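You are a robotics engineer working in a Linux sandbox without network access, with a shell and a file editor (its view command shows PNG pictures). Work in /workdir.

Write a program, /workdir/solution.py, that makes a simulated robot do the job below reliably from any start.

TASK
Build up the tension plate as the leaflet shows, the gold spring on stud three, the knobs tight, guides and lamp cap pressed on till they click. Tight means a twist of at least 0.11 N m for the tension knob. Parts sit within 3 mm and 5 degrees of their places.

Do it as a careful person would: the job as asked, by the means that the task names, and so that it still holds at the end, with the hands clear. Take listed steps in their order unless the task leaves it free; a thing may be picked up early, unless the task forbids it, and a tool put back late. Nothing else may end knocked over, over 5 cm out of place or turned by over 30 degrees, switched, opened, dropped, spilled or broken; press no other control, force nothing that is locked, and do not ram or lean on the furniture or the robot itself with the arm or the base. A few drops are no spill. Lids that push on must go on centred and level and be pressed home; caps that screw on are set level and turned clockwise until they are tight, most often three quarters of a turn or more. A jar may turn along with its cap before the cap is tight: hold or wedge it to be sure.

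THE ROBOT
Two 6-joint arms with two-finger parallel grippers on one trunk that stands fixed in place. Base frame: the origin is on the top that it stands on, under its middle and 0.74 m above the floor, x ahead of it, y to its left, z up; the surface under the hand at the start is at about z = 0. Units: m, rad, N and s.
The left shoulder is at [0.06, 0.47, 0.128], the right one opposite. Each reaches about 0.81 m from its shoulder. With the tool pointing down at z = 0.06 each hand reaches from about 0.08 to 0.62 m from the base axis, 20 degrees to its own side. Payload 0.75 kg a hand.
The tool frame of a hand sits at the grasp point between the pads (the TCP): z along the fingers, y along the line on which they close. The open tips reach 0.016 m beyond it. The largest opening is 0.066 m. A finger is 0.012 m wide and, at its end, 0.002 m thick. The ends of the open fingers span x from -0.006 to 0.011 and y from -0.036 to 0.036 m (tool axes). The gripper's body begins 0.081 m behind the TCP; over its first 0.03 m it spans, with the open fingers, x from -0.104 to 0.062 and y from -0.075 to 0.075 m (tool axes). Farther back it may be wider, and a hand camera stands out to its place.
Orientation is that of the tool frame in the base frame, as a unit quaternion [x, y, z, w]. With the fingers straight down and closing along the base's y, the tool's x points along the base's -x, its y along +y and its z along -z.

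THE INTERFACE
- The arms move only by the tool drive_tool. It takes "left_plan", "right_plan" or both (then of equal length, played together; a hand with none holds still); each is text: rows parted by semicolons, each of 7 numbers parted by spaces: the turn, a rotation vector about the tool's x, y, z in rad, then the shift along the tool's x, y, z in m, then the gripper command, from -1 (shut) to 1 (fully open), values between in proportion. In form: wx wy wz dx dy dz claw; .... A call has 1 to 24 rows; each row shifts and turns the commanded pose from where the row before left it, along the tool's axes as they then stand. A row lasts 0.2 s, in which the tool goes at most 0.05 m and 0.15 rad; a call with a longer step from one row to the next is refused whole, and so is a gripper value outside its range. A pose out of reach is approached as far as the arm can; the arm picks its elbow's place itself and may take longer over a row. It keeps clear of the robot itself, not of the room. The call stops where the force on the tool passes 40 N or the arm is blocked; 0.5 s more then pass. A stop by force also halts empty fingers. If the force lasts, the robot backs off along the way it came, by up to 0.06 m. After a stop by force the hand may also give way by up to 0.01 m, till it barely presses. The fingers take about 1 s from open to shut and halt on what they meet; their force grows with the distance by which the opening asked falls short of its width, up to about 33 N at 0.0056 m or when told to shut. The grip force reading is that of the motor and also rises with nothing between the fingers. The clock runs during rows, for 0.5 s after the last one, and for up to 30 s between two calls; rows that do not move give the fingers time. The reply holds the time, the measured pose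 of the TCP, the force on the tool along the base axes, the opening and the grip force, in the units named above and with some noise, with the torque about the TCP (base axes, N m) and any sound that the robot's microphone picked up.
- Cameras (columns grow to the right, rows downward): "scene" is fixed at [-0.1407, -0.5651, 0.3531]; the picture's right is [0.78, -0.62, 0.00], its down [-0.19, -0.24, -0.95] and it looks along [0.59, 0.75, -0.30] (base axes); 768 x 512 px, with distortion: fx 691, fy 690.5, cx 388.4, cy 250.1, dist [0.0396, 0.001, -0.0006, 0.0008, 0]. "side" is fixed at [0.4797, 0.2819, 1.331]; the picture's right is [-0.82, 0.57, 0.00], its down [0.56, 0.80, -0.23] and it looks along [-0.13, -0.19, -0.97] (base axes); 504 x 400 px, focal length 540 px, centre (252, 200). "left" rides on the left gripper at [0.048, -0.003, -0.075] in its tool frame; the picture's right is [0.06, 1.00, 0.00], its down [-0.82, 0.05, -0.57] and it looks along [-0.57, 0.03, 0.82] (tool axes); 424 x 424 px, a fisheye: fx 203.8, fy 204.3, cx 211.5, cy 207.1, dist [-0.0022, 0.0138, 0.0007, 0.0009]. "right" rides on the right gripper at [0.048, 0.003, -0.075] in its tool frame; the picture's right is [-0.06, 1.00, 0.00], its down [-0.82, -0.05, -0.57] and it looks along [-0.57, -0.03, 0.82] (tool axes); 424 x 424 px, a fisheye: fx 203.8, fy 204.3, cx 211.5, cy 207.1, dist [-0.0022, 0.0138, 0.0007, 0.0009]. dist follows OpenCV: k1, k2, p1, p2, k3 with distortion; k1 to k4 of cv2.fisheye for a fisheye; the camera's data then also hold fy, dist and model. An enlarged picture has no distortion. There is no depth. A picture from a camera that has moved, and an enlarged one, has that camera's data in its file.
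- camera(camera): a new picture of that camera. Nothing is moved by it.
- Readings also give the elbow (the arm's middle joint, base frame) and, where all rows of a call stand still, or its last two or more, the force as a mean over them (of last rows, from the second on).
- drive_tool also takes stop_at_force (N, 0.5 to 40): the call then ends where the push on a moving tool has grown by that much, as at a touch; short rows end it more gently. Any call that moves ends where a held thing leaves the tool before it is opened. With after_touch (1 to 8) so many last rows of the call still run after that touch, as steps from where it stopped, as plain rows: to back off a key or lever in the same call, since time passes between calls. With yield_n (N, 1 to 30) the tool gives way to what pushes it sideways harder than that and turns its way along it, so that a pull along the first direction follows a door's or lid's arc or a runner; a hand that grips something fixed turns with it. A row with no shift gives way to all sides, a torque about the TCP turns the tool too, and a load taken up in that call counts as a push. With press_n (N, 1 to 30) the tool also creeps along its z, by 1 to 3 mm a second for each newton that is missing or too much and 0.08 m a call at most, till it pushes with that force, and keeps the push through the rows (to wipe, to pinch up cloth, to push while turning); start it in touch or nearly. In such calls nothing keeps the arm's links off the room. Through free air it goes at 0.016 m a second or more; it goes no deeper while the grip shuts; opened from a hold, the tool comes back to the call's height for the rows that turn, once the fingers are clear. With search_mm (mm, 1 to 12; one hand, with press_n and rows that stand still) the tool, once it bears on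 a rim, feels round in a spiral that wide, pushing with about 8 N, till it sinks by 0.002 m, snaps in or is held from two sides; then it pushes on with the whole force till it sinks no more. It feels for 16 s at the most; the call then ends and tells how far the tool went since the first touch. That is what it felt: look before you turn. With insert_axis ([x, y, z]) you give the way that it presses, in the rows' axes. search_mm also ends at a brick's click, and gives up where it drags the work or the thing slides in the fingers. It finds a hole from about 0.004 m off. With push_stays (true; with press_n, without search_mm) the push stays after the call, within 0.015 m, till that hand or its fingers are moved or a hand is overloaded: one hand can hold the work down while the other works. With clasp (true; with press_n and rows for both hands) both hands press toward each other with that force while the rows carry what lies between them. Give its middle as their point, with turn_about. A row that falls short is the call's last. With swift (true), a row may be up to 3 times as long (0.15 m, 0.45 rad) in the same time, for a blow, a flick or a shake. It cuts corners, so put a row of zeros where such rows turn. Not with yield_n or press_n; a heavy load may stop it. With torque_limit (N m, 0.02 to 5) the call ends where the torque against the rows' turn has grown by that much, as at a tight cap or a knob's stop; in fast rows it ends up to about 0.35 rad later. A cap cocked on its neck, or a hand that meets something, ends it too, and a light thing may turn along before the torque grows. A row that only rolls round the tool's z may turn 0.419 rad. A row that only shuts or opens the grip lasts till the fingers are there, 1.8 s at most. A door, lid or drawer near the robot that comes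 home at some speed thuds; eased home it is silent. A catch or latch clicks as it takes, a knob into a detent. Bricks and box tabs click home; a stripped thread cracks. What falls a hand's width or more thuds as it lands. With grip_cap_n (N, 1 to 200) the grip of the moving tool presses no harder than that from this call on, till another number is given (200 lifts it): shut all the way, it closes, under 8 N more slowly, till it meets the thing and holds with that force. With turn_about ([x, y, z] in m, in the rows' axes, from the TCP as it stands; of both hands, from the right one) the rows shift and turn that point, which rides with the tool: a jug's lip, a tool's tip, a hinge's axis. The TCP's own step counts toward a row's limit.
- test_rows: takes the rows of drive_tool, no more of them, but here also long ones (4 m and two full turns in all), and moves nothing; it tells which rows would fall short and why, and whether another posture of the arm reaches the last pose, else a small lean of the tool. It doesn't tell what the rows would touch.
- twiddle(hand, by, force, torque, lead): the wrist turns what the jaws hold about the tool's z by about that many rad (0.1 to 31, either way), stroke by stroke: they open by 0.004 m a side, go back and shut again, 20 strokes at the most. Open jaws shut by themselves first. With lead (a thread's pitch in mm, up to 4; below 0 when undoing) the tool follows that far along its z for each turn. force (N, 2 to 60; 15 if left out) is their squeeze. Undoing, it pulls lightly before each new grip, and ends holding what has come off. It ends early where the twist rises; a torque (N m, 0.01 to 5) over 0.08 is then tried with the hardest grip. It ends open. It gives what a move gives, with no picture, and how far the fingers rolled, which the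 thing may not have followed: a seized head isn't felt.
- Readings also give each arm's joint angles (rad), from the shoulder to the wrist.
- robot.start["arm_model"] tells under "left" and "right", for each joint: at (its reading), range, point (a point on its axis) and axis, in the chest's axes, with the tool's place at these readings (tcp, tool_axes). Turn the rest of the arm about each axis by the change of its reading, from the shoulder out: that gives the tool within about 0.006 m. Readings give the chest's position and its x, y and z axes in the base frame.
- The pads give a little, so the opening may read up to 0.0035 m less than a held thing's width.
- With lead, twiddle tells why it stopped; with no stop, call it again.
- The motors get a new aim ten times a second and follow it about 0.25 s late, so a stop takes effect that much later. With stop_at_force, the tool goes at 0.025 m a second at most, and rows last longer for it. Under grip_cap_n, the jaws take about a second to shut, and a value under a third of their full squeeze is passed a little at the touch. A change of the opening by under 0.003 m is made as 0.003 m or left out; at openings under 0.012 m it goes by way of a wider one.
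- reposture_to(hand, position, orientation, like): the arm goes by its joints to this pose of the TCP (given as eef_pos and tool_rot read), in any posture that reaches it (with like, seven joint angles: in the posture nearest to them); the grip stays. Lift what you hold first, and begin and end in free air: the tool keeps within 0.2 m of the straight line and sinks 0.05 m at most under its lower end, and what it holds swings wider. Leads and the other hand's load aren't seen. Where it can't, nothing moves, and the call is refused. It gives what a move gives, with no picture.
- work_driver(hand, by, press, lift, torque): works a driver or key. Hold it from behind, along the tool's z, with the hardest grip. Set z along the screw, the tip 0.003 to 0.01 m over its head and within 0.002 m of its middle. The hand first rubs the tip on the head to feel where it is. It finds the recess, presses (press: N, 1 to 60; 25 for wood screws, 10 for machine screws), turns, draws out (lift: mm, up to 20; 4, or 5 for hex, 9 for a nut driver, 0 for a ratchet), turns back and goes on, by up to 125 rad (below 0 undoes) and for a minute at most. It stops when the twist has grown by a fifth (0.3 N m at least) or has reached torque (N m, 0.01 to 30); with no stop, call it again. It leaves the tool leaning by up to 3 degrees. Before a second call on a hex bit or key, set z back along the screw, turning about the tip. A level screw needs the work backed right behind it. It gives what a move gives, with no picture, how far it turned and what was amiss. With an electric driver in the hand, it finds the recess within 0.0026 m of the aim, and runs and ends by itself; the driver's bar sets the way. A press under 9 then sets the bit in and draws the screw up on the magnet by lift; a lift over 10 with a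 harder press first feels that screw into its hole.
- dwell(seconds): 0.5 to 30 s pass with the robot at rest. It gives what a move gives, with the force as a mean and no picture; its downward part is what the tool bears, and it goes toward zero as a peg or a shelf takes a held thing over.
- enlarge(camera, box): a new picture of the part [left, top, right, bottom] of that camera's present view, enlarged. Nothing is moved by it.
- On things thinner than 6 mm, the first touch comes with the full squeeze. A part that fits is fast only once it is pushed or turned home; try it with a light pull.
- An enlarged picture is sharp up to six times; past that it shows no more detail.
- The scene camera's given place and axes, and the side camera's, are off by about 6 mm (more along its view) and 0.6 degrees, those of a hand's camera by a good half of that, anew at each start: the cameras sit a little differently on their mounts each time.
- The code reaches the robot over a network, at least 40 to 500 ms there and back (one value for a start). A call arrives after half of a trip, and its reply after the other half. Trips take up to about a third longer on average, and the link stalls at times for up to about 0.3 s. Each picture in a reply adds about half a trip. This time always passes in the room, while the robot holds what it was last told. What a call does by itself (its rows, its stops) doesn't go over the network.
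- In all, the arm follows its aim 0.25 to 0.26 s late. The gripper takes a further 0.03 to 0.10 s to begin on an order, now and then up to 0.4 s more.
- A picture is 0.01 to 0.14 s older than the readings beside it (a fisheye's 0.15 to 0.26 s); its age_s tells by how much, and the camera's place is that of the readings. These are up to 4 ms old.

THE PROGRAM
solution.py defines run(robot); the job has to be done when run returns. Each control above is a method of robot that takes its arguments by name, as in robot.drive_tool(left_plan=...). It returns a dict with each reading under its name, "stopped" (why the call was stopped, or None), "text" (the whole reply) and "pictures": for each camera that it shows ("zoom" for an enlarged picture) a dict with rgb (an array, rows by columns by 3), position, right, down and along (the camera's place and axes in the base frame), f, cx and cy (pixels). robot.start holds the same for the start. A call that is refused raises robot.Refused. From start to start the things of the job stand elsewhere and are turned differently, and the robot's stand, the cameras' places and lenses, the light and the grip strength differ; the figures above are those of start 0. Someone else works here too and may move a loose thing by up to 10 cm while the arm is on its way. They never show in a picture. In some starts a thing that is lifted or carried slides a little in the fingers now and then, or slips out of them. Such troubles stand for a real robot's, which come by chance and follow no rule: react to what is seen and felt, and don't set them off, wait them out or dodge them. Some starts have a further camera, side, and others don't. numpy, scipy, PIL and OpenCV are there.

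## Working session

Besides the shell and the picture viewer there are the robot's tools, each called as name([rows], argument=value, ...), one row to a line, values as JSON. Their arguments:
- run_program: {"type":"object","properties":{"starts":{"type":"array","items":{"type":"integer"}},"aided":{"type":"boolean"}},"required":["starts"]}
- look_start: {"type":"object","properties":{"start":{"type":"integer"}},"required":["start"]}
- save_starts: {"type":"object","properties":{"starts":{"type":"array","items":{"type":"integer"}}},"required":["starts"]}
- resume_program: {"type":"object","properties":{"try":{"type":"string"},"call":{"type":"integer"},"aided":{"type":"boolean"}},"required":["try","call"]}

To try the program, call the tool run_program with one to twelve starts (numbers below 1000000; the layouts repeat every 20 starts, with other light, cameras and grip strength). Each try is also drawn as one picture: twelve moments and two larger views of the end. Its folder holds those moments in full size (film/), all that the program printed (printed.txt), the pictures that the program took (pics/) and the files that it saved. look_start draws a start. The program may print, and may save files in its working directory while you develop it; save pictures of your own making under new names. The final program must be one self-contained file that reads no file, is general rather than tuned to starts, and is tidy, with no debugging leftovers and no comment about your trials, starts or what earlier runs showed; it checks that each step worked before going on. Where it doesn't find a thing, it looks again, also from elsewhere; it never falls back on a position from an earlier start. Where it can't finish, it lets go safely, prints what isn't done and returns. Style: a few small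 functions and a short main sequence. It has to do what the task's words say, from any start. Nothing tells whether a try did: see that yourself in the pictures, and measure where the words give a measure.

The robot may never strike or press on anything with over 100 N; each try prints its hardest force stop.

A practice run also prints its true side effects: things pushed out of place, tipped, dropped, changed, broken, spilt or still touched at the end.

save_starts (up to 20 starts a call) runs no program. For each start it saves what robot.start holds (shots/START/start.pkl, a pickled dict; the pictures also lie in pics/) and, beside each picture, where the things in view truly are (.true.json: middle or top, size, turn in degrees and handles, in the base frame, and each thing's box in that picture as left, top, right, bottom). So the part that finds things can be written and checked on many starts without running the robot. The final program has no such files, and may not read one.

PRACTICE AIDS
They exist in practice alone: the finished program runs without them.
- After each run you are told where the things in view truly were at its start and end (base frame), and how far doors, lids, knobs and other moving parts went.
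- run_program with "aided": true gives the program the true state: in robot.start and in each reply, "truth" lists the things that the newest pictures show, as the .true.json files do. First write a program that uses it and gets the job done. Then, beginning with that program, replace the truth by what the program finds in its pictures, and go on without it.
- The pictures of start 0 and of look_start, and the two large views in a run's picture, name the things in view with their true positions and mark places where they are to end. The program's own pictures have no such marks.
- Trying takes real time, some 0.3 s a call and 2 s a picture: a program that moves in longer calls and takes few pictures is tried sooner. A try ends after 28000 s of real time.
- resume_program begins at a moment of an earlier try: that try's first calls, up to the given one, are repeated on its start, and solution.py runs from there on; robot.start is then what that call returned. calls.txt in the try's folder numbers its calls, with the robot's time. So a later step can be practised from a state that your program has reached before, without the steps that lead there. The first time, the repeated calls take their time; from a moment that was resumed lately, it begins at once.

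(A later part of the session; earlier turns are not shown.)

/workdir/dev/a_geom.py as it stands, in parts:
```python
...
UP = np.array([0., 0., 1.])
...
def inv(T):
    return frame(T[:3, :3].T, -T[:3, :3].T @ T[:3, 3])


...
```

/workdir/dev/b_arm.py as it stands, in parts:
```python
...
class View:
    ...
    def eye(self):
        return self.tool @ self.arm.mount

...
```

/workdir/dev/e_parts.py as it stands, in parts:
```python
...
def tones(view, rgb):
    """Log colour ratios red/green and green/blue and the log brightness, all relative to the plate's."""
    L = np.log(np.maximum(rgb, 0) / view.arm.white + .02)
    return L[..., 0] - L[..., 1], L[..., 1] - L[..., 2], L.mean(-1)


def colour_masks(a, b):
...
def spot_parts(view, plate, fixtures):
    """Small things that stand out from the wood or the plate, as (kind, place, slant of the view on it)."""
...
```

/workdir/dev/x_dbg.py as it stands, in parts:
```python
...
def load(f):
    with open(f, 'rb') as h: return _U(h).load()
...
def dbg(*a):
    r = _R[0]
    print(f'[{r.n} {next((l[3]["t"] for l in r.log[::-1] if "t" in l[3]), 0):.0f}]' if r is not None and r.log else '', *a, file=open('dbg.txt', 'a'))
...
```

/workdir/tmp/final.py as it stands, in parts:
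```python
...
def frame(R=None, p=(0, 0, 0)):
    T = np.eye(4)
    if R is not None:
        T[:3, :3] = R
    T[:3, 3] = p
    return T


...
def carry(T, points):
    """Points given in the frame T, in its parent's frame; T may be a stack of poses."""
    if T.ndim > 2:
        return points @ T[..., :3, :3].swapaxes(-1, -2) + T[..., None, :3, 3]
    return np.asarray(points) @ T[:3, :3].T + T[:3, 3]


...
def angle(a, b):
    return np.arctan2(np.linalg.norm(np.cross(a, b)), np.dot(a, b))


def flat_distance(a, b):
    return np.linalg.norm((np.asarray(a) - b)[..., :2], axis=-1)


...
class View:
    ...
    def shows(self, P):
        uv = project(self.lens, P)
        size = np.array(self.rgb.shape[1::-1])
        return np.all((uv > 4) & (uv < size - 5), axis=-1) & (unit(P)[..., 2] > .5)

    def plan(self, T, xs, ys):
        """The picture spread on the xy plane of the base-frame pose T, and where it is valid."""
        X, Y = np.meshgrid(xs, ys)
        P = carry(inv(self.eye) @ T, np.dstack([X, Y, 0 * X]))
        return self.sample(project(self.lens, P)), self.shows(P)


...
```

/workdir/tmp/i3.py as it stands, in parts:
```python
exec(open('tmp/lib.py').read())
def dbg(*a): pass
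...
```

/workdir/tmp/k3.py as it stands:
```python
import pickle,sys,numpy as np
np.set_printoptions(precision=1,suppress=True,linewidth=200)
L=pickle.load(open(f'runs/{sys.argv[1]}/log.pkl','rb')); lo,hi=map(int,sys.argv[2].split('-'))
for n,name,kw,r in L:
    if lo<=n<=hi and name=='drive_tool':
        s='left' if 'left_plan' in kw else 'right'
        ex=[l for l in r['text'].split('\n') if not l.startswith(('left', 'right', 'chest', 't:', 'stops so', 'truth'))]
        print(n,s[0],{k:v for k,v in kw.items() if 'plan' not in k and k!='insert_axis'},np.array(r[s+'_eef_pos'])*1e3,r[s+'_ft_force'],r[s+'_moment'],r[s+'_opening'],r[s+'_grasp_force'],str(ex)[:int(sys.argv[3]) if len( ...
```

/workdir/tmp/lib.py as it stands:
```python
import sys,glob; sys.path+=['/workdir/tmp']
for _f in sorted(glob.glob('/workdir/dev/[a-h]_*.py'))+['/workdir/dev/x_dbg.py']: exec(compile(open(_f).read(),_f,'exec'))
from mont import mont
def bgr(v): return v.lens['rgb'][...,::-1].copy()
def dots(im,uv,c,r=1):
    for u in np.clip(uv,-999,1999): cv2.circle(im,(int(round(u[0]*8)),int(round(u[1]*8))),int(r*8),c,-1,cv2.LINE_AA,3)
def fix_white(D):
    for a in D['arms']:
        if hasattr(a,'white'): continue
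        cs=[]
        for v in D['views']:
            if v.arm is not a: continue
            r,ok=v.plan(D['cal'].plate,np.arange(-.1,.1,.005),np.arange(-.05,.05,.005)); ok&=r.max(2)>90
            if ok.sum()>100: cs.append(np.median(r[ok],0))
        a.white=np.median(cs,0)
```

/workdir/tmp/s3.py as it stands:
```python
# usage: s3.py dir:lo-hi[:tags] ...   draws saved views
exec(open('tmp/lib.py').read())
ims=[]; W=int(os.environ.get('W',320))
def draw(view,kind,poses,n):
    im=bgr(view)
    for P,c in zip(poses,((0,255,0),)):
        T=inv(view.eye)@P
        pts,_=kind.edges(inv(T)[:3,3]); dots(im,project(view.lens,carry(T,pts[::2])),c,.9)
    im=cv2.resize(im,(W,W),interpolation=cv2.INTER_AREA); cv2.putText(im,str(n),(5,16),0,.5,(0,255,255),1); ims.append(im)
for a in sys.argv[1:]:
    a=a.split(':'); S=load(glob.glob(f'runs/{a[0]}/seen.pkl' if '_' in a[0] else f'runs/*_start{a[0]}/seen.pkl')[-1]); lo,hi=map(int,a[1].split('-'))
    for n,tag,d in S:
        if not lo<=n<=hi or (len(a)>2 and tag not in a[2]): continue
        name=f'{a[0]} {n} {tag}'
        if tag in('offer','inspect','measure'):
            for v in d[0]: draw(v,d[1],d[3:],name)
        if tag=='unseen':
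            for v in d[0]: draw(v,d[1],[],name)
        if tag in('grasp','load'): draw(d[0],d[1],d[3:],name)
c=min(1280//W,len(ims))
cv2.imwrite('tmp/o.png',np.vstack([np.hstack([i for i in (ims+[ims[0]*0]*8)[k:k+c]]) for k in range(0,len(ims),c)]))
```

```bash
cd /workdir && cat > tmp/g3.py <<'EOF'
import sys,glob,re,numpy as np,collections
for run in sorted(sum([glob.glob('runs/'+g) for g in sys.argv[1:]],[])):
    txt=open(run+'/dbg.txt').read().split('\n'); cur=None; loads=[]; route=''
    for i,l in enumerate(txt):
        if ' route ' in l: route=' '.join(l.split()[3:]); loads=[]
        if '  load ' in l: kind=' '.join(l.split()[3:5]); loads.append(re.findall(r'\[([^\]]*)\]',l)[2].split()[4])
        if ' insert ' in l: ln=int(l.split()[-1]); cost=l.split()[5]
        if ' gate ' in l: cur=[]; n=l.split()[0]
        if cur is not None and ' down ' in l:
            v=[float(x) for x in re.findall(r'\[([^\]]*)\]',l)[1].split()]; cur.append((round(float(np.hypot(*v[:2])),1),round(v[2],1)))
        if cur and ('inspect' in l or 'TROUBLE' in l or ' insert ' in l):
            if 'spring' in kind and 'seat' not in kind and (ln>8 or len(cur)>1): print(run[5:],n,'lean',ln,cost,'|',route,'|',loads,cur)
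            cur=None
EOF
python3 tmp/g3.py '030_*' '033_*' '034_*'; python3 tmp/s3.py 034_start301:499-504:load 034_start307:602-607:load 034_start307:625-640:inspect
```

```text
030_start101 [503 lean 21 7.4 | 10.3 left 20 left 20 least 1.8 | ['-0.14', '1.14'] [(0.8, -28.0)]
030_start102 [645 lean 15 6.4 | 6.2 right 15 right 15 least 3.0 | ['0.12', '0.99'] [(0.3, -27.1)]
030_start104 [486 lean 19 6.9 | 9.3 left 20 left 20 least 0.1 | ['-0.03', '-0.05'] [(0.3, -27.6)]
030_start106 [642 lean 25 8.7 | 9.8 left 25 left 25 least 0.1 | ['-0.08', '-0.03'] [(0.6, -26.8)]
030_start113 [543 lean 25 9.8 | 9.6 right 25 right 25 least 0.1 | ['0.03', '0.09'] [(1.2, -27.3)]
030_start113 [588 lean 9 6.7 | 4.4 right 10 right 10 least 2.6 | ['1.37', '0.51'] [(1.2, -27.5)]
030_start114 [558 lean 14 4.9 | 8.8 left 15 left 15 least 0.1 | ['0.97', '-0.12'] [(0.7, -28.2)]
030_start114 [670 lean 20 10.6 | 8.4 right 20 right 20 least 0.9 | ['0.85', '0.01'] [(0.3, -26.7)]
030_start117 [583 lean 14 4.9 | 6.5 left 15 left 15 least 0.0 | ['0.98', '0.6'] [(0.6, -27.3)]
033_start220 [507 lean 22 7.7 | 8.2 left 20 left 20 least 0.0 | ['-1.87', '-0.22'] [(0.6, -27.2)]
033_start221 [514 lean 19 6.9 | 10.1 left 20 left 20 least 1.7 | ['1.32', '0.89'] [(1.3, -29.2)]
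033_start225 [624 lean 14 5.0 | 5.8 left 15 left 15 least 0.0 | ['0.51', '0.46'] [(0.5, -28.1)]
033_start228 [564 lean 16 5.8 | 5.2 right 15 right 15 least 2.2 | ['-0.36', '1.23'] [(1.1, -28.4)]
033_start229 [495 lean 21 7.4 | 7.0 left 20 left 20 least 0.0 | ['-0.84', '0.29'] [(0.3, -27.0)]
033_start231 [632 lean 13 4.7 | 5.2 left 15 left 15 least 0.0 | ['1.35', '-0.03'] [(0.7, -27.7)]
033_start232 [505 lean 25 9.0 | 8.7 left 25 left 25 least 0.0 | ['-0.19', '0.46'] [(0.4, -26.7)]
033_start235 [524 lean 25 8.9 | 8.7 left 25 left 25 least 0.0 | ['-0.13', '-0.2'] [(0.3, -27.5)]
033_start235 [643 lean 25 8.9 | 8.9 right 25 right 25 least 0.9 | ['-0.13', '-0.21'] [(1.4, -28.4)]
033_start236 [620 lean 14 5.0 | 5.4 left 15 left 15 least 0.3 | ['0.98', '0.21'] [(0.9, -27.0)]
033_start238 [550 lean 15 5.3 | 8.4 left 15 left 15 least 0.0 | ['0.53', '0.85'] [(0.9, -27.0)]
033_start239 [558 lean 18 6.5 | 9.8 left 20 left 20 least 0.0 | ['2.29', '0.03'] [(0.2, -27.3)]
033_start239 [604 lean 9 3.4 | 4.6 left 10 left 10 least 0.9 | ['0.79', '-2.07'] [(0.3, -26.8)]
034_start300 [500 lean 22 7.8 | 8.2 left 20 left 20 least 0.1 | ['-2.03', '0.7'] [(0.5, -27.1)]
034_start301 [510 lean 22 8.0 | 10.2 left 20 left 20 least 1.8 | ['-1.14', '-2.15'] [(3.8, -2.5), (7.5, -16.7)]
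034_start302 [594 lean 17 5.9 | 5.9 right 15 right 15 least 1.8 | ['-1.54', '-2.05'] [(0.6, -27.2)]
034_start304 [508 lean 21 7.5 | 9.4 left 20 left 20 least 0.1 | ['-0.79', '-1.83'] [(0.4, -27.4)]
034_start305 [631 lean 14 5.2 | 6.0 left 15 left 15 least 0.0 | ['0.83', '0.42'] [(0.6, -26.7)]
034_start307 [520 lean 20 8.8 | 9.0 left 20 left 20 least 4.6 | ['0.33', '0.97'] [(1.4, -27.6)]
034_start307 [565 lean 25 14.0 | 11.6 right 25 right 25 least 1.8 | ['-0.04', '-0.36'] [(1.2, -28.7)]
034_start307 [613 lean 19 10.3 | 8.5 right 20 right 20 least 0.0 | ['1.4', '1.23'] [(2.3, -2.5), (8.4, -10.1)]
034_start309 [507 lean 20 7.0 | 7.0 left 20 left 20 least 0.0 | ['0.28', '0.47'] [(0.3, -26.3)]
034_start310 [599 lean 2 4.5 | 3.1 right 0 right 0 least 1.8 | ['-0.67', '1.56'] [(2.6, 0.3), (1.9, -28.8)]
034_start313 [573 lean 25 10.3 | 9.6 right 25 right 25 least 0.1 | ['-0.22', '-0.25'] [(0.5, -27.1)]
034_start313 [618 lean 10 6.3 | 4.4 right 10 right 10 least 2.6 | ['0.87', '1.05'] [(0.3, -26.9)]
034_start314 [509 lean 22 7.7 | 8.6 left 20 left 20 least 0.0 | ['-2.02', '0.05'] [(0.7, -28.0)]
034_start314 [627 lean 20 10.3 | 8.4 right 20 right 20 least 0.9 | ['1.05', '-1.1'] [(0.4, -26.6)]
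034_start317 [625 lean 14 5.1 | 6.4 left 15 left 15 least 0.0 | ['0.97', '0.56'] [(0.6, -27.5)]
```

View /workdir/tmp/o.png

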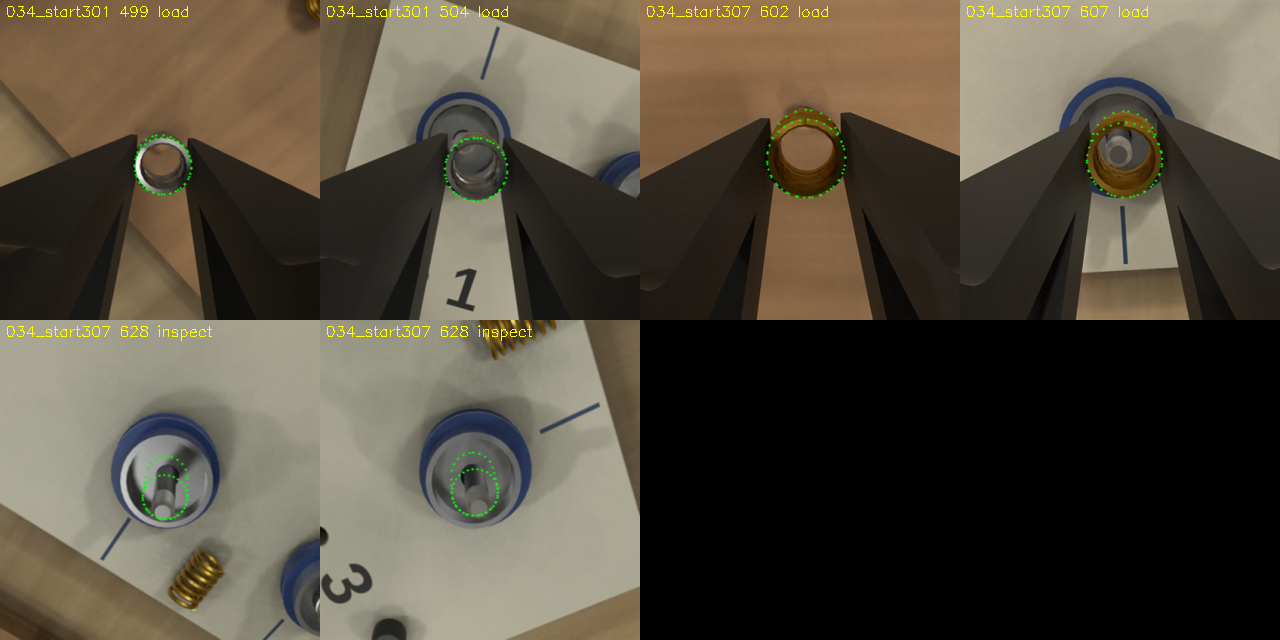

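```bash
cd /workdir && awk -F'[[ ]' '$2>=803 && $2<=822' runs/034_start301/dbg.txt | cut -c1-130; python3 tmp/k3.py 034_start301 805-822 | cut -c1-150;  awk -F'[[ ]' '$2>=904 && $2<=914' runs/034_start301/dbg.txt | cut -c1-130; python3 tmp/k3.py 034_start301 906-913 | cut -c1-150; W=256 python3 tmp/s3.py 034_start301:788-806 034_start301:887-907
```

```text
[803 1476]    offered [-1.3   0.66  2.38 -1.03 -0.19 -0.  ] 0.51
[805 1482]   grasp left lean 25 stretch 0.501 moved [-1.28 -1.49  0.33] 0.53
[810 1488]    at [ 0.31 -0.93 -0.78] False
[814 1496] TROUBLE silver spring on stud 2 the right arm was stopped in row 4 (right hand): the force on the tool passed its limit
[816 1499] TROUBLE silver spring on stud 2 the right arm was stopped in row 4 (right hand): the force on the tool passed its limit
[818 1503] TROUBLE silver spring on stud 2 the right arm was stopped in row 4 (right hand): the force on the tool passed its limit
[820 1507] TROUBLE silver spring on stud 2 the right arm was stopped in row 4 (right hand): the force on the tool passed its limit
806 l {'stop_at_force': 12} [233.8  33.7 257.7] [0.8, -0.1, 1.3] [0.01, 0.01, 0.05] 0.0259 0.0 []
807 l {'stop_at_force': 12} [235.3  29.6 250.2] [-1.0, -1.3, 1.0] [0.03, 0.03, 0.05] 0.0259 0.1 []
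808 l {'stop_at_force': 12} [236.4  27.2 246. ] [0.5, -0.6, 0.6] [0.0, 0.04, 0.03] 0.0259 0.1 []
809 l {'stop_at_force': 12} [237.1  25.2 241.9] [-0.2, -0.4, 1.3] [0.05, 0.0, -0.04] 0.0259 0.3 []
810 l {'stop_at_force': 12} [235.9  23.9 239.9] [0.6, 0.0, 0.6] [0.02, 0.02, -0.04] 0.0259 0.0 []
811 l {'grip_cap_n': 200} [236.4  24.2 239.3] [-0.3, 1.7, 0.7] [-0.02, -0.05, -0.02] 0.0155 28.3 []
812 r {'grip_cap_n': 200} [246.2  -9.7 221.4] [-0.1, -2.4, -2.9] [-0.07, 0.07, -0.1] 0.0113 0.0 ['heard: thud']
813 r {} [240.7 -23.4 226.4] [-4.7, 28.4, -1.7] [-0.28, -0.13, -0.41] 0.003 0.0 []
814 r {} [232.6 -32.6 229.9] [-1.7, 0.8, 0.1] [-0.08, -0.06, -0.03] 0.0 0.0 ['stopped in row 4 (right hand): the force on the tool passed its limit at
815 r {} [232.3 -42.2 236.2] [-8.7, 25.6, 0.7] [-0.24, -0.07, -0.47] 0.0 0.0 []
816 r {} [227.6 -48.9 238.1] [-1.1, -1.9, 0.4] [-0.11, -0.12, -0.03] 0.0 0.0 ['stopped in row 4 (right hand): the force on the tool passed its limit a
817 r {} [231.2 -55.1 243.1] [-9.5, 23.9, -0.3] [-0.22, -0.16, -0.43] 0.0 0.1 []
818 r {} [226.2 -63.4 244.6] [-1.0, -2.2, 0.2] [-0.04, -0.13, 0.0] 0.0 0.0 ['stopped in row 4 (right hand): the force on the tool passed its limit at 
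819 r {} [232.7 -68.  251.4] [-9.3, 23.4, -0.8] [-0.22, -0.16, -0.46] 0.0 0.1 []
820 r {} [228.8 -77.4 252.1] [-3.1, -1.1, -0.2] [0.0, -0.06, 0.07] 0.0 0.0 ['stopped in row 4 (right hand): the force on the tool passed its limit at 
821 r {} [ 269.2 -102.1  258.8] [-1.7, -0.9, 0.3] [0.02, -0.02, -0.09] 0.027 0.1 []
822 r {} [ 298.5 -401.5  259.9] [1.0, 0.6, 1.2] [0.03, 0.06, 0.02] 0.027 0.1 []
[904 1679]    offered [-3.09 -1.4   3.33 -0.39 -0.19  0.  ] 0.53
[906 1684]   grasp left lean 17 stretch 0.496 moved [-0.04 -1.76 -0.03] 0.42
[912 1691]    at [ 0.1   0.67 -1.38] False
[913 1693] TROUBLE silver spring on stud 2 the silver spring could not be passed to the other hand 
907 l {'stop_at_force': 12} [233.1  82.4 265.8] [-0.4, -0.5, 0.3] [0.06, 0.02, 0.04] 0.0257 0.1 []
908 l {'stop_at_force': 12} [236.2  80.3 258.3] [0.4, -0.7, 1.4] [0.05, 0.01, 0.03] 0.0257 0.1 []
909 l {'stop_at_force': 12} [236.9  79.8 253.8] [-0.8, -0.6, 0.8] [0.04, 0.0, 0.02] 0.0257 0.1 []
910 l {'stop_at_force': 12} [237.5  79.5 249.4] [0.3, 0.3, 1.3] [0.03, 0.04, 0.05] 0.0257 0.1 []
911 l {'stop_at_force': 12} [237.7  79.6 248.7] [-0.4, -0.5, 1.2] [0.01, 0.02, 0.0] 0.0257 0.0 []
912 l {'stop_at_force': 12} [237.8  78.9 246.9] [-0.6, 0.3, 0.1] [0.02, 0.0, -0.04] 0.0257 0.1 []
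913 l {'grip_cap_n': 200} [237.9  78.8 246.8] [0.3, 0.3, -0.4] [-0.09, 0.06, 0.01] 0.0229 28.1 []
```

View /workdir/tmp/o.png

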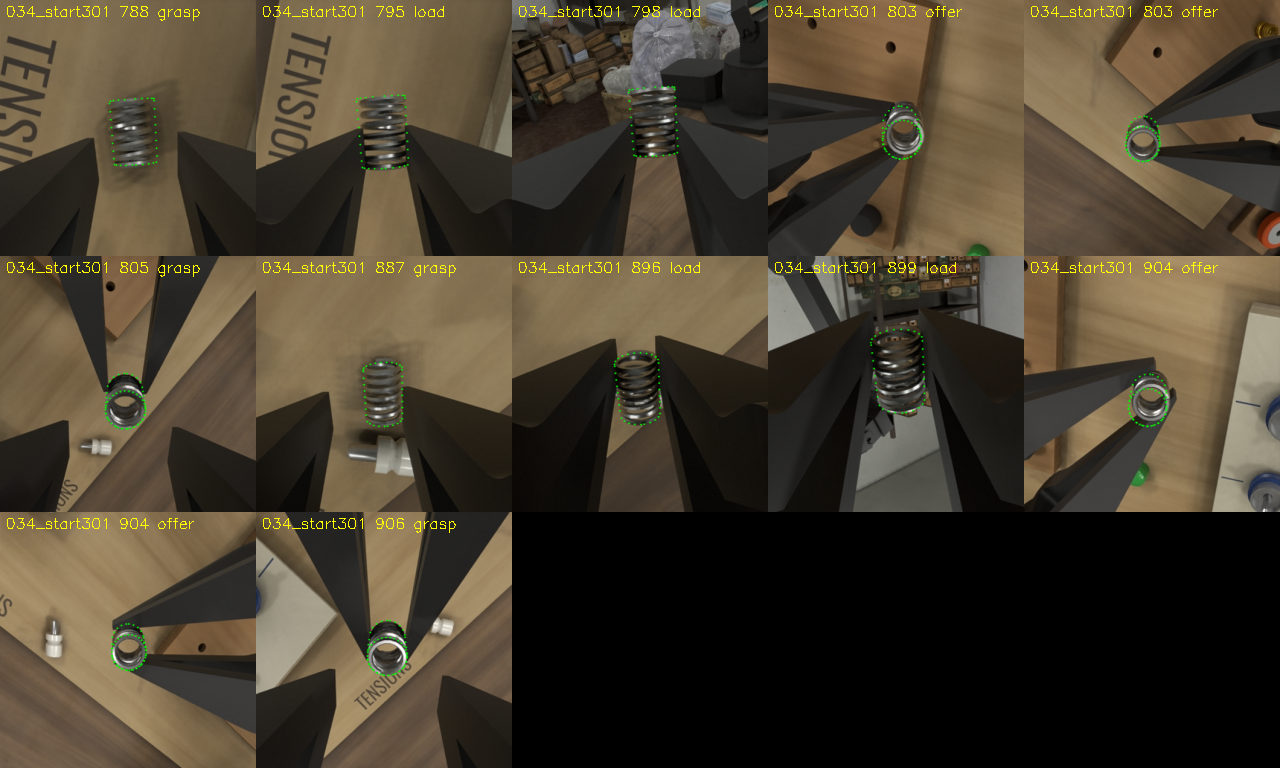

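```bash
cd /workdir && awk '/next thread guide in hole 1/{f=1} f' runs/034_start304/dbg.txt | cut -c1-150 | grep -v 'plate \[' | grep -v 'tone\|fits\| at \[\|press\|inspect\|touch\|down\|gate' | head -130
```

```text
[1146 2628] DONE; next thread guide in hole 1 real 3572 cpu 88
[1154 2650] measured thread guide spot [204.54 -21.39  13.  ] middle [204.79 -22.36  15.98] axis [0.09 1.   0.  ] 0.7
[1154 2650]  route 0.1 right -90 left 0 least 0.1
[1157 2661]   grasp right lean 0 stretch 0.473 moved [-0.92 -0.35 -0.23] 0.6
[1165 2674]    load thread guide [3.41 0.25 9.78] change [-0.17  0.25  0.31 -0.46  0.64  0.  ] 0.44 0.0046
[1168 2683]    load thread guide [3.44 0.26 9.81] change [ 0.04  0.01 -0.03 -0.21  0.    0.  ] 0.41 0.0046
[1173 2693]    offered [ 2.38 -0.89 -0.33 -0.17 -0.33  0.  ] 0.77
[1175 2700]   grasp left lean 18 stretch 0.484 moved [ 0.75  0.11 -0.  ] 0.75
[1186 2724]    load thread guide [ 2.22  0.06 27.04] change [ 1.92  0.06  0.97 -0.    0.08  0.  ] 0.07 0.0139
[1186 2724]   insert left cost 0.3 stretch 0.457 lean 0
[1192 2734]    load thread guide [ 2.19  0.07 27.03] change [ 1.95  0.07  0.98 -0.15  1.12  0.  ] 0.11 0.0
[1192 2734] TROUBLE thread guide in hole 1 the thread guide is not held 
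[1238 2841] parts 4 guide:213,83 cap:281,-20 guide:238,-278 guide:499,-195
[1245 2857] measured thread guide spot [212.62  83.43  13.  ] middle [213.94  83.27  13.36] axis [-0.72  0.69  0.  ] 0.66
[1245 2857]  route 13.9 right -85 left 0 least 0.1
[1249 2876]  relay 12 7.1 left 3 -180 [-0.5   0.87  0.    0.24  0.01  0.01]
[1253 2890]   grasp left lean 0 stretch 0.429 moved [-0.21  0.68 -0.01] 0.62
[1262 2905]    load thread guide [ 3.86 13.63 11.77] change [-0.11  0.04 -0.18  0.01  0.2  -0.  ] 0.66 0.0259
[1273 2930] measured thread guide spot [235.1   17.68  13.71] middle [235.68  17.91  13.39] axis [-0.5   0.87  0.  ] 0.65
[1273 2930]  route 0.1 right -90 left 0 least 0.1
[1278 2951]   grasp right lean 0 stretch 0.522 moved [-1.21 -0.64  0.37] 0.63
[1286 2963]    load thread guide [ 3.85  0.2  10.94] change [-0.6   0.2   0.94 -0.36 -0.58 -0.  ] 0.38 0.0048
[1289 2972]    load thread guide [ 3.83  0.28 10.92] change [-0.02  0.08  0.03 -0.08  0.21  0.  ] 0.39 0.0046
[1294 2982]    offered [ 0.97 -1.22 -1.   -0.06  1.16 -0.  ] 0.77
[1296 2988]   grasp left lean 18 stretch 0.489 moved [ 0.08 -0.2   0.04] 0.9
[1308 3014]    load thread guide [ 1.65  0.07 28.04] change [ 1.06  0.07  0.48  0.04 -0.43  0.  ] 0.15 0.0151
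[1308 3014]   insert left cost 0.5 stretch 0.459 lean 1
[1314 3024]    load thread guide [ 1.27 -0.03 27.8 ] change [ 1.45 -0.03  0.71  0.02  0.26 -0.  ] 0.13 0.0
[1314 3024] TROUBLE thread guide in hole 1 the thread guide is not held 
[1360 3128] parts 4 guide:238,-278 guide:235,60 cap:282,-19 guide:498,-194
[1367 3144] measured thread guide spot [235.24  60.22  13.  ] middle [235.73  61.54  13.82] axis [ 0.6 -0.8  0. ] 0.66
[1367 3144]  route 25.2 right -95 left 0 least 0.1
[1371 3163]  relay 12 7.1 left 3 -180 [-0.5  -0.87  0.    0.23  0.01  0.01]
[1373 3170]   grasp left lean 0 stretch 0.454 moved [-0.68 -0.37 -0.2 ] 0.67
[1382 3185]    load thread guide [ 2.91 13.65 11.43] change [ 0.08  0.08 -0.2   0.21 -0.41  0.  ] 0.63 0.0259
[1395 3219] measured thread guide spot [227.96  -3.5   13.52] middle [228.57  -4.58  16.15] axis [-0.5  -0.86  0.  ] 0.7
[1395 3219]  route 0.5 right 90 left 0 least 0.1
[1398 3229]   grasp right lean 0 stretch 0.52 moved [-0.84  0.03 -0.03] 0.69
[1407 3244]    load thread guide [ 0.7   0.15 10.31] change [-0.13  0.15 -0.01  0.08  0.14  0.  ] 0.6 0.0046
[1410 3253]    load thread guide [ 0.7   0.23 10.42] change [-0.11  0.08 -0.    0.04 -0.04  0.  ] 0.84 0.0046
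[1415 3264]    offered [-1.51 -1.09  0.36  0.09 -0.84  0.  ] 0.78
[1419 3277]   grasp left lean 28 stretch 0.506 moved [ 0.69 -0.73  0.15] 0.75
[1431 3303]    load thread guide [ 1.92  0.04 27.63] change [ 2.14  0.04  1.05 -0.02 -0.17 -0.  ] 0.1 0.0139
[1431 3303]   insert left cost 0.3 stretch 0.458 lean 0
[1437 3316]    load thread guide [ 1.75 -0.02 27.54] change [ 2.3  -0.02  1.14 -0.13  1.17  0.  ] 0.17 0.0
[1437 3316] TROUBLE thread guide in hole 1 the thread guide is not held 
[1483 3421] parts 3 guide:238,-278 cap:283,-19 guide:498,-194
[1491 3441] measured thread guide spot [ 497.61 -193.73   13.  ] middle [ 498.09 -193.39   15.13] axis [-0.8  -0.61 -0.  ] 0.65
[1491 3441]  route 14.2 right 70 left 0 least 6.2
[1493 3448]   grasp right lean 25 stretch 0.469 moved [-0.26 -0.02 -0.06] 0.79
[1501 3461]    load thread guide [ 2.63  0.14 14.72] change [ 0.07  0.14 -0.16  0.9  -0.28  0.  ] 0.78 0.0046
[1504 3470]    load thread guide [ 2.67  0.26 14.73] change [-0.02  0.12  0.03 -0.12  0.07  0.  ] 0.84 0.0046
[1508 3480]    offered [-4.12 -1.82 -0.82 -0.03 -0.61 -0.  ] 0.73
[1512 3493]   grasp left lean 27 stretch 0.46 moved [-0.16  0.96 -0.06] 0.8
[1523 3517]    load thread guide [ 4.06  0.04 29.25] change [-0.02  0.04 -0.05  0.03  0.45 -0.  ] 0.48 0.0115
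[1523 3517]   insert left cost 0.3 stretch 0.457 lean 0
[1529 3530]    load thread guide [ 4.2   0.05 29.36] change [-0.14  0.01 -0.1   0.2   0.87 -0.  ] 0.53 0.0115
[1534 3540]    felt [ 4.18 -4.02  0.52] []
[1557 3580] DONE; next thread guide in hole 2 real 4414 cpu 121
[1565 3600] measured thread guide spot [ 237.73 -278.     13.  ] middle [ 238.36 -277.99    8.51] axis [ 1.    0.06 -0.  ] 0.69
[1565 3600]  route 0.3 right -90 left 0 least 0.2
[1568 3610]   grasp right lean 0 stretch 0.272 moved [-0.3   0.49 -0.15] 0.81
[1577 3625]    load thread guide [ 4.46  0.28 11.36] change [ 0.15  0.28 -0.26 -0.03 -0.23 -0.  ] 0.45 0.0046
[1580 3635]    load thread guide [ 4.49  0.28 11.37] change [ 0.01  0.   -0.03 -0.06 -0.1  -0.  ] 0.43 0.0046
[1585 3646]    offered [ 4.07 -1.85 -0.94 -0.12  0.86  0.  ] 0.75
[1587 3652]   grasp left lean 20 stretch 0.478 moved [ 0.25  1.08 -0.02] 0.76
[1599 3678]    load thread guide [ 1.66  0.02 27.06] change [ 1.97  0.02  0.94 -0.07 -0.19 -0.  ] 0.12 0.0146
[1599 3678]   insert left cost 0.6 stretch 0.498 lean 1
[1604 3686]    load thread guide [ 1.69 -0.06 27.06] change [ 1.95 -0.06  0.94  0.06  0.33  0.  ] 0.09 0.0
[1604 3686] TROUBLE thread guide in hole 2 the thread guide is not held 
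[1650 3796] parts 2 guide:249,58 cap:281,-19
[1657 3812] measured thread guide spot [249.48  57.51  13.  ] middle [249.64  58.51  13.38] axis [ 0.78 -0.62  0.  ] 0.63
[1657 3812]  route 66.1 right -85 left 0 least 5.3
[1661 3831]  relay 12 12.3 right 2 -90 [-0.5  -0.87  0.    0.15 -0.08  0.01]
[1666 3852]   grasp right lean 15 stretch 0.513 moved [ 0.67 -0.89  0.24] 0.69
[1675 3867]    load thread guide [24.94  0.22 12.27] change [-0.26  0.22  0.42 -0.04 -0.34 -0.  ] 0.51 0.0113
[1689 3908] measured thread guide spot [138.33 -92.47   6.69] middle [140.37 -91.15   9.54] axis [-0.5  -0.87  0.  ] 0.71
[1689 3908]  route 0.1 right 90 left 0 least 0.1
[1692 3919]   grasp right lean 0 stretch 0.413 moved [-0.86  0.11 -0.01] 0.73
[1701 3933]    load thread guide [ 1.86  0.25 10.92] change [ 0.01  0.25 -0.23  0.11  0.37 -0.  ] 0.85 0.0043
[1704 3942]    load thread guide [ 1.94  0.29 10.96] change [-0.05  0.04  0.09  0.04  0.09  0.  ] 0.9 0.0043
[1709 3953]    offered [-3.47 -0.92 -2.96 -0.38 -1.39  0.  ] 0.76
[1713 3966]   grasp left lean 28 stretch 0.504 moved [ 0.87 -0.17  0.09] 0.8
[1724 3990]    load thread guide [ 3.72  0.09 29.66] change [ 0.41  0.09  0.11  0.09 -1.06  0.  ] 0.63 0.0115
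[1724 3990]   insert left cost 0.5 stretch 0.5 lean 1
[1730 4003]    load thread guide [ 3.63  0.08 29.7 ] change [ 0.08 -0.02 -0.04 -0.07 -0.19 -0.  ] 0.38 0.0115
[1735 4012]    felt [ 7.01 -3.95  1.63] []
[1759 4056] DONE; next thread guide in hole 3 real 4838 cpu 136
[1793 4126] parts 1 cap:282,-19
[1827 4195] parts 1 cap:283,-19
[1827 4195] TROUBLE thread guide in hole 3 no thread guide was found 
[1872 4298] parts 1 cap:281,-20
[1906 4366] parts 1 cap:283,-19
[1940 4435] parts 1 cap:282,-19
[1940 4435] TROUBLE thread guide in hole 3 no thread guide was found 
[1985 4539] parts 1 cap:281,-19
[2019 4607] parts 1 cap:283,-19
[2053 4676] parts 1 cap:282,-18
[2053 4676] TROUBLE thread guide in hole 3 no thread guide was found 
[2098 4779] parts 1 cap:281,-20
[2132 4847] parts 1 cap:283,-19
[2166 4917] parts 1 cap:282,-19
[2166 4917] TROUBLE thread guide in hole 3 no thread guide was found 
[2211 5020] parts 1 cap:281,-20
[2245 5087] parts 2 cap:283,-20 guide:520,108
[2252 5104] measured thread guide spot [519.81 107.57  13.  ] middle [524.21 110.43  14.38] axis [-0.32 -0.95  0.  ] 0.63
[2252 5104]  route inf left -180 right -180 least 14.0
[2256 5122]  relay 12 21.0 left 3 -175 [-0.5   0.87  0.    0.24  0.01  0.01]
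[2260 5140]   grasp left lean 30 stretch 0.489 moved [ 0.43  0.3  -0.28] 0.66
[2274 5162]    load thread guide [  3.71 -13.35  15.67] change [ 0.41 -0.3   0.1   0.   -0.83  0.  ] 0.56 0.0259
[2288 5199] measured thread guide spot [236.27  23.75  12.64] middle [236.53  23.56  13.05] axis [-0.49  0.87  0.  ] 0.64
[2288 5199]  route 1.9 right -90 left 0 least 1.9
[2293 5220]   grasp right lean 0 stretch 0.528 moved [-0.94 -0.64  0.19] 0.68
[2302 5234]    load thread guide [ 3.05  0.11 11.24] change [-0.75  0.11  1.27 -0.22  0.46  0.  ] 0.37 0.0046
[2305 5243]    load thread guide [ 3.51  0.26 11.51] change [ 0.26  0.14 -0.47  0.2  -0.83  0.  ] 0.32 0.0046
[2310 5253]    offered [ 0.89 -0.86 -1.18 -0.25  0.48 -0.  ] 0.75
[2312 5260]   grasp left lean 17 stretch 0.493 moved [ 0.14 -0.29  0.04] 0.88
[2323 5283]    load thread guide [ 3.85  0.08 30.34] change [-0.47  0.08 -0.13 -0.24  1.19  0.  ] 0.49 0.0115
[2323 5283]   insert left cost 2.4 stretch 0.542 lean 1
[2329 5293]    load thread guide [ 4.03 -0.06 30.39] change [-0.18 -0.14 -0.05 -0.34  0.81  0.  ] 0.46 0.0115
[2334 5302]    felt [ 2.64 -0.92 -1.67] []
[2358 5343] DONE; next lamp cap real 5828 cpu 171
[2366 5365] measured lamp cap spot [282.61 -19.76  13.  ] middle [281.86 -20.18  18.82] axis [0. 0. 1.] 0.83
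[2366 5365]  route 3.3 left 0 left 0 least 2.5
[2371 5387]   grasp left lean 0 stretch 0.544 moved [0.19 1.1  0.16] 0.83
[2379 5400]    load lamp cap [ 3.5   0.08 18.6 ] change [ 0.27  0.08 -0.02  0.56 -0.06 -0.  ] 0.89 0.0173
[2379 5400]   insert left cost 8.3 stretch 0.574 lean 0
[2385 5410]    load lamp cap [ 3.51  0.07 18.71] change [-0.01 -0.   -0.11  0.03  0.32 -0.  ] 0.82 0.0173
[2407 5447] DONE; next [] real 5965 cpu 174
[2410 5460] DONE; next [] real 5971 cpu 174
```

```bash
cd /workdir && python3 tmp/k3.py 034_start304 1176-1192 | cut -c1-150; awk -F'[[ ]' '$2>=1175 && $2<=1186' runs/034_start304/dbg.txt | cut -c1-130;  W=256 python3 tmp/s3.py 034_start304:1168-1192 034_start304:1289-1308 034_start304:1504-1523; cat > tmp/g4.py <<'EOF'
import sys,glob,pickle,re,numpy as np
for run in sorted(sum([glob.glob('runs/'+g) for g in sys.argv[1:]],[])):
    L={n:(name,kw,r) for n,name,kw,r in pickle.load(open(run+'/log.pkl','rb'))}; txt=open(run+'/dbg.txt').read().split('\n'); out=[]
    for i,l in enumerate(txt):
        if ' offered ' in l and i+3<len(txt) and ' at ' in txt[i+2]:
            n=int(txt[i+2][1:].split()[0])+1; side=txt[i+1].split()[3]; other='left' if side=='right' else 'right'
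            kind=txt[i-1].split()[4]; v=re.findall(r'\[([^\]]*)\]',l)[1].split()
            at=re.findall(r'\[([^\]]*)\]',txt[i+2])[1].split()
            try: out.append(f"{kind[:3]}:{L[n][2][side+'_opening']*1e3:.1f}>{L[n+1][2][side+'_opening']*1e3:.1f}>{L[n+4][2][side+'_opening']*1e3:.1f}(z{float(v[2]):.1f})")
            except Exception as e: pass
    print(run[5:],*out)
EOF
python3 tmp/g4.py '030_*' '033_*' '034_*'
```

```text
1176 l {'stop_at_force': 12} [230.6  88.1 257.1] [-0.3, -0.4, 1.8] [0.04, 0.02, 0.03] 0.0269 0.0 []
1177 l {'stop_at_force': 12} [232.1  86.2 248.1] [0.1, -0.7, 1.5] [0.05, 0.02, 0.03] 0.0269 0.1 []
1178 l {'stop_at_force': 12} [233.1  85.7 244.4] [-1.2, 0.0, 0.8] [0.07, 0.0, 0.05] 0.0269 0.0 []
1179 l {'stop_at_force': 12} [235.   84.  239.6] [-0.9, -0.1, 1.5] [0.03, 0.01, 0.02] 0.0269 0.1 []
1180 l {'stop_at_force': 12} [235.   84.2 236.6] [-0.4, -1.0, 0.9] [0.05, -0.01, 0.0] 0.0269 0.1 []
1181 l {'grip_cap_n': 200} [234.7  84.  236.1] [-0.6, 0.5, 1.3] [-0.06, 0.03, 0.13] 0.0139 32.7 []
1182 r {'grip_cap_n': 200} [245.2  58.9 224. ] [0.5, 2.4, -0.6] [-0.06, 0.0, -0.03] 0.006 0.1 ['heard: thud']
1183 r {} [279.4  25.  234. ] [0.1, -0.1, -0.3] [0.04, 0.0, -0.02] 0.0204 0.1 []
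1184 r {} [ 296.3 -275.2  254.4] [1.6, 1.4, 1.7] [0.04, -0.05, 0.02] 0.0204 0.1 []
1185 r {} [ 301.  -448.7  261.6] [1.3, 0.5, 0.2] [0.01, -0.02, 0.05] 0.0204 0.1 []
1187 l {} [274.1 108.7 120.1] [-0.8, 0.4, 0.8] [0.02, 0.0, 0.0] 0.0 25.7 []
1188 l {} [274.7 106.9 119.3] [0.1, -0.6, 0.6] [0.07, -0.03, 0.05] 0.0 25.8 []
1190 l {} [275.  110.4  70.3] [0.6, -0.5, 0.9] [0.01, 0.01, 0.0] 0.0 26.1 []
[1175 2700]   grasp left lean 18 stretch 0.484 moved [ 0.75  0.11 -0.  ] 0.75
[1180 2708]    at [ 0.01 -0.02 -1.55] False
[1186 2724]    load thread guide [ 2.22  0.06 27.04] change [ 1.92  0.06  0.97 -0.    0.08  0.  ] 0.07 0.0139
[1186 2724]   insert left cost 0.3 stretch 0.457 lean 0
030_start101 spr:19.4>33.5>33.5(z1.0) spr:19.4>33.1>33.1(z-0.6) spr:18.0>32.0>32.0(z0.5)
030_start102 gui:11.5>11.5>11.5(z-0.4) gui:11.5>11.5>11.5(z0.2) gui:11.5>11.5>11.5(z0.9)
030_start104 gui:11.3>11.3>11.3(z1.6) gui:11.3>11.3>11.3(z1.3) gui:11.3>11.3>11.3(z2.9)
030_start105
030_start106 gui:11.5>11.5>11.5(z-2.7) gui:11.4>11.4>11.4(z-1.1)
030_start107
030_start110
030_start112
030_start113 gui:11.5>11.5>11.5(z-1.3) gui:11.5>11.5>11.5(z0.9) gui:11.5>11.5>11.5(z-2.4)
030_start114 gui:11.4>11.4>11.4(z-1.3) gui:11.4>11.4>11.4(z-1.8) gui:11.4>11.4>11.4(z0.9)
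030_start117 gui:11.4>11.4>11.4(z0.7) gui:11.7>11.7>11.4(z1.5) gui:11.4>11.4>11.4(z0.1)
030_start118
033_start220 gui:11.6>11.6>11.6(z-0.4) gui:11.6>11.6>11.6(z-2.9) gui:11.6>11.6>11.6(z-1.4)
033_start221 gui:14.1>15.5>11.5(z0.9) gui:12.9>14.4>11.5(z1.1) gui:11.5>11.5>11.5(z2.6) gui:15.2>16.6>11.5(z0.3)
033_start223 gui:11.5>11.5>11.5(z0.7) gui:11.5>11.5>11.5(z0.0) gui:11.5>11.5>11.5(z-0.3)
033_start225 gui:11.4>11.4>11.4(z-1.1) gui:11.4>11.4>11.4(z-3.6) gui:11.4>11.4>11.4(z1.6) gui:11.4>11.4>11.4(z-0.8)
033_start228 gui:11.5>11.5>11.5(z-2.5) gui:11.5>11.5>11.5(z0.5) gui:11.5>11.5>11.5(z0.1) cap:17.5>17.5>17.5(z2.0)
033_start229 gui:11.3>11.3>11.3(z-0.0) gui:11.3>11.3>11.3(z0.3) gui:11.6>11.6>11.6(z-1.6) cap:18.0>18.0>18.0(z1.7)
033_start231 gui:11.4>11.4>11.4(z-0.1) gui:11.4>11.4>11.4(z1.4) gui:11.4>11.4>11.4(z-2.0)
033_start232 spr:10.8>10.8>10.8(z0.8) gui:11.4>11.4>11.4(z1.3) gui:11.7>11.7>11.4(z1.1) gui:11.4>11.4>11.4(z0.0)
033_start235 gui:11.5>11.5>11.5(z0.8) gui:11.5>11.5>11.5(z1.5) gui:11.5>11.5>11.5(z0.0)
033_start236 gui:11.5>11.5>11.5(z-2.3) gui:11.5>11.5>11.5(z1.3) gui:11.5>11.5>11.5(z-1.5)
033_start238 gui:11.4>11.4>11.4(z-0.2) gui:11.4>11.4>11.4(z-2.4) gui:11.4>11.4>11.4(z-0.8)
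033_start239 gui:11.5>11.5>11.5(z-0.9) gui:11.5>11.5>11.5(z0.2) gui:11.5>11.5>11.5(z-0.2)
034_start300 gui:11.3>11.3>11.3(z0.4) gui:11.3>11.3>11.3(z-3.0) gui:11.3>11.3>11.3(z-3.0)
034_start301 spr:15.5>16.7>3.3(z2.4) spr:22.9>32.9>32.9(z3.3) spr:10.8>10.8>10.8(z2.8) gui:11.5>11.5>11.5(z2.6) gui:11.5>11.5>11.5(z3.2) gui:11.5>11.5>11.5(z1.7)
034_start302 gui:11.4>11.4>11.4(z-1.0) gui:11.4>11.4>11.4(z1.6) gui:11.4>11.4>11.4(z1.4)
034_start304 gui:13.9>15.4>0.0(z-0.3) gui:15.1>16.6>0.0(z-1.0) gui:13.9>15.4>0.0(z0.4) gui:11.5>11.5>11.5(z-0.8) gui:14.6>16.1>0.0(z-0.9) gui:11.5>11.5>11.5(z-3.0) gui:11.5>11.5>11.5(z-1.2)
034_start305 gui:11.3>11.3>11.3(z-2.6) gui:11.3>11.3>11.3(z2.7) gui:11.3>11.3>11.3(z1.2)
034_start306 gui:11.5>11.5>11.5(z4.0) gui:11.5>11.5>11.5(z-0.9) gui:11.5>11.5>11.5(z1.1)
034_start307 spr:10.8>10.8>10.8(z2.0) gui:11.5>11.5>11.5(z-1.6) gui:11.5>11.5>11.5(z-0.1) gui:11.5>11.5>11.5(z-1.5) gui:11.5>11.5>11.5(z-0.1)
034_start309 gui:11.5>11.5>11.5(z-1.2) gui:11.5>11.5>11.5(z-1.5) gui:11.5>11.5>11.5(z-0.8) cap:17.8>17.8>17.8(z1.3)
034_start310 gui:11.4>11.4>11.4(z2.2) gui:11.4>11.4>11.4(z-1.3) gui:11.4>11.4>11.4(z0.4)
034_start313 gui:11.3>11.3>11.3(z-2.1) gui:11.7>11.7>11.7(z0.2) gui:11.3>11.3>11.3(z-0.0)
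034_start314 gui:11.4>11.4>11.4(z-0.2) gui:11.4>11.4>11.4(z1.0) gui:11.4>11.4>11.4(z0.2) gui:11.4>11.4>11.4(z-1.1)
034_start317 gui:11.3>11.3>11.3(z1.0) gui:11.3>11.3>11.3(z-2.2) gui:11.3>11.3>11.3(z1.7)
```

View /workdir/tmp/o.png

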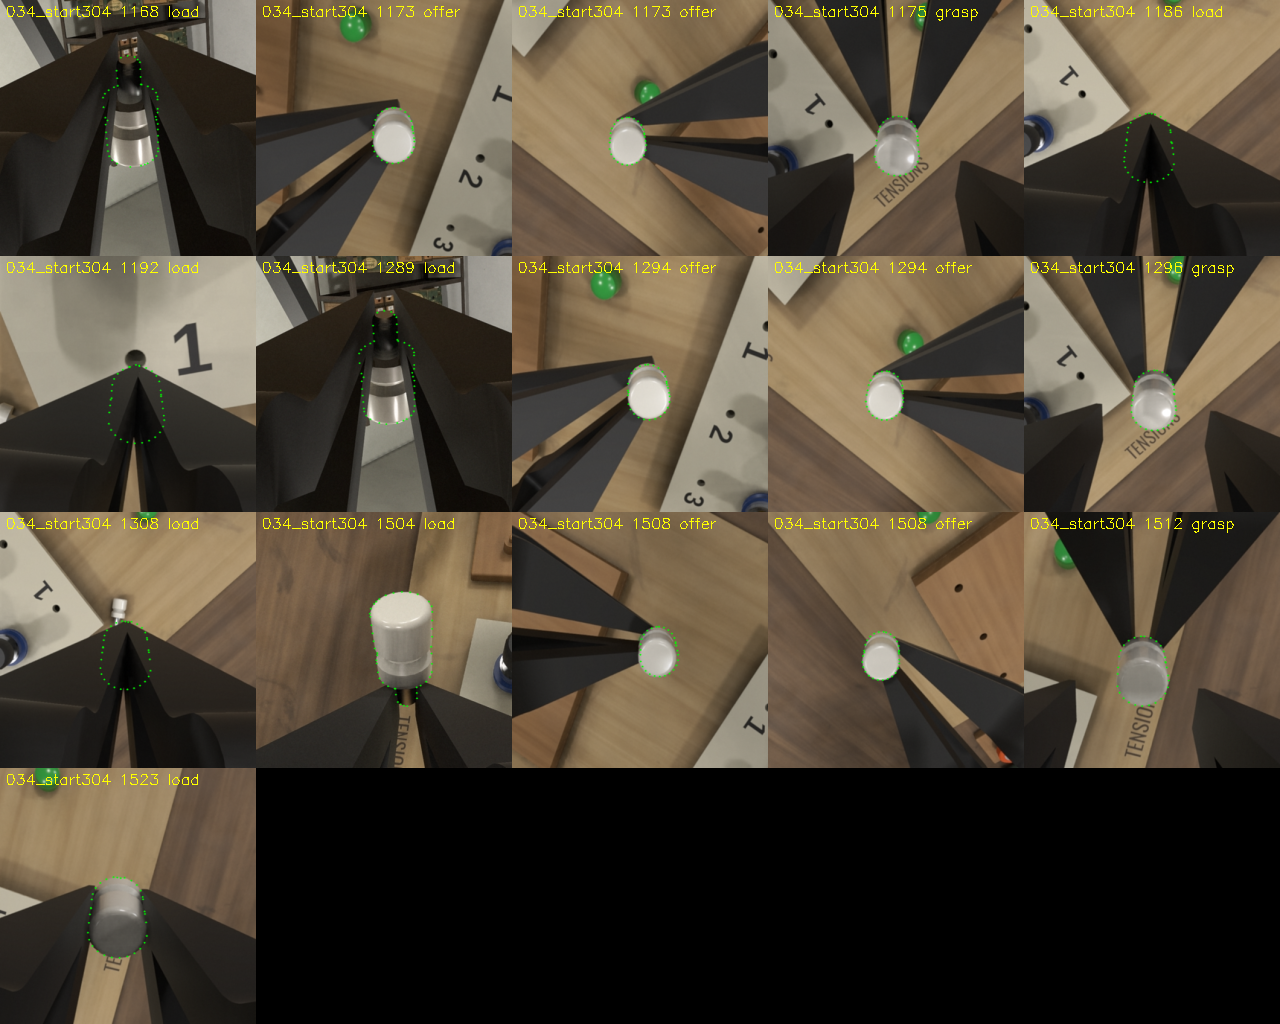

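```bash
cd /workdir && cat > tmp/sv2.py <<'EOF'
# sv2.py run call x y : crops of survey views round a place
exec(open('tmp/lib.py').read())
def dbg(*a): pass
S=load(f'runs/{sys.argv[1]}/seen.pkl'); x,y=float(sys.argv[3]),float(sys.argv[4]); ims=[]
for n,tag,d in S:
    if tag=='survey' and str(n) in sys.argv[2].split(','):
        views,plate,fix,trays=d
        for v in views:
            p=np.array([x,y,.013]); sl=angle(p-v.eye[:3,3],-UP)
            if sl>.8 or not v.shows(carry(inv(v.eye),p[None]))[0]: continue
            g=np.arange(-.06,.06,.001); rgb,valid=v.plan(frame(p=[x,y,.02]),g,g)
            a,b,l=tones(v,rgb); m=colour_masks(a,b)['neutral']
            found=[(k.name,q) for k,q,s in spot_parts(v,plate,fix) if flat_distance(q,p)<.03]
            im=np.vstack([rgb[...,::-1].clip(0,255).astype(np.uint8),np.dstack([m*255]*3).astype(np.uint8)]); im=cv2.resize(im,None,fx=1.7,fy=1.7)
            cv2.putText(im,f'{n} s{sl:.2f} {len(found)}',(3,14),0,.45,(0,255,255),1); ims.append(im)
c=6; cv2.imwrite('tmp/o.png',np.vstack([np.hstack((ims+[ims[0]*0]*8)[k:k+c]) for k in range(0,min(len(ims),18),c)]))
EOF
python3 tmp/sv2.py 034_start304 1793,1827,1872,2245 .524 .110; grep -h ' load ' runs/034_*/dbg.txt | sed -E 's/.* load ([a-z ]+) \[.*\] ([0-9.]+) ([0-9.]+)$/\1,\3/' | sort | uniq -c | awk '{printf "%s:%s ", $3,$1}'
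```

```text
washer,0.0232:2 washer,0.0236:1 washer,0.0238:4 washer,0.0241:2 washer,0.0242:12 washer,0.0244:4 washer,0.0245:2 washer,0.0248:2 washer,0.025:12 washer,0.0251:16 washer,0.0252:15 spring,0.0108:6 spring,0.011:1 spring,0.0113:8 spring,0.0114:4 spring,0.0115:14 cap,0.017:2 cap,0.0173:2 cap,0.0174:3 cap,0.0175:4 cap,0.0176:1 cap,0.0177:2 cap,0.0178:4 cap,0.0179:4 cap,0.018:2 spring,0.0107:6 spring,0.0108:8 spring,0.0109:8 spring,0.0113:12 spring,0.0114:15 spring,0.0115:18 seat,0.0238:1 seat,0.0241:7 seat,0.0242:34 seat,0.0244:4 seat,0.0246:10 seat,0.025:6 seat,0.0252:10 disc,0.0292:2 disc,0.0294:2 disc,0.0295:2 disc,0.0296:16 disc,0.0297:3 disc,0.0299:1 disc,0.03:4 disc,0.0302:4 disc,0.0303:2 disc,0.0304:13 disc,0.0305:2 disc,0.0306:2 disc,0.0307:8 disc,0.0308:6 disc,0.031:6 knob,0.0218:2 knob,0.022:9 knob,0.0221:18 knob,0.0222:35 knob,0.0223:10 knob,0.0226:11 knob,0.0228:1 knob,0.023:5 guide,0.0:4 guide,0.0043:4 guide,0.0044:7 guide,0.0046:42 guide,0.0047:29 guide,0.0048:1 guide,0.0113:26 guide,0.0114:23 guide,0.0115:38 guide,0.0117:2 guide,0.0139:2 guide,0.0146:1 guide,0.0151:1 guide,0.0257:1 guide,0.0258:1 guide,0.0259:4 
```

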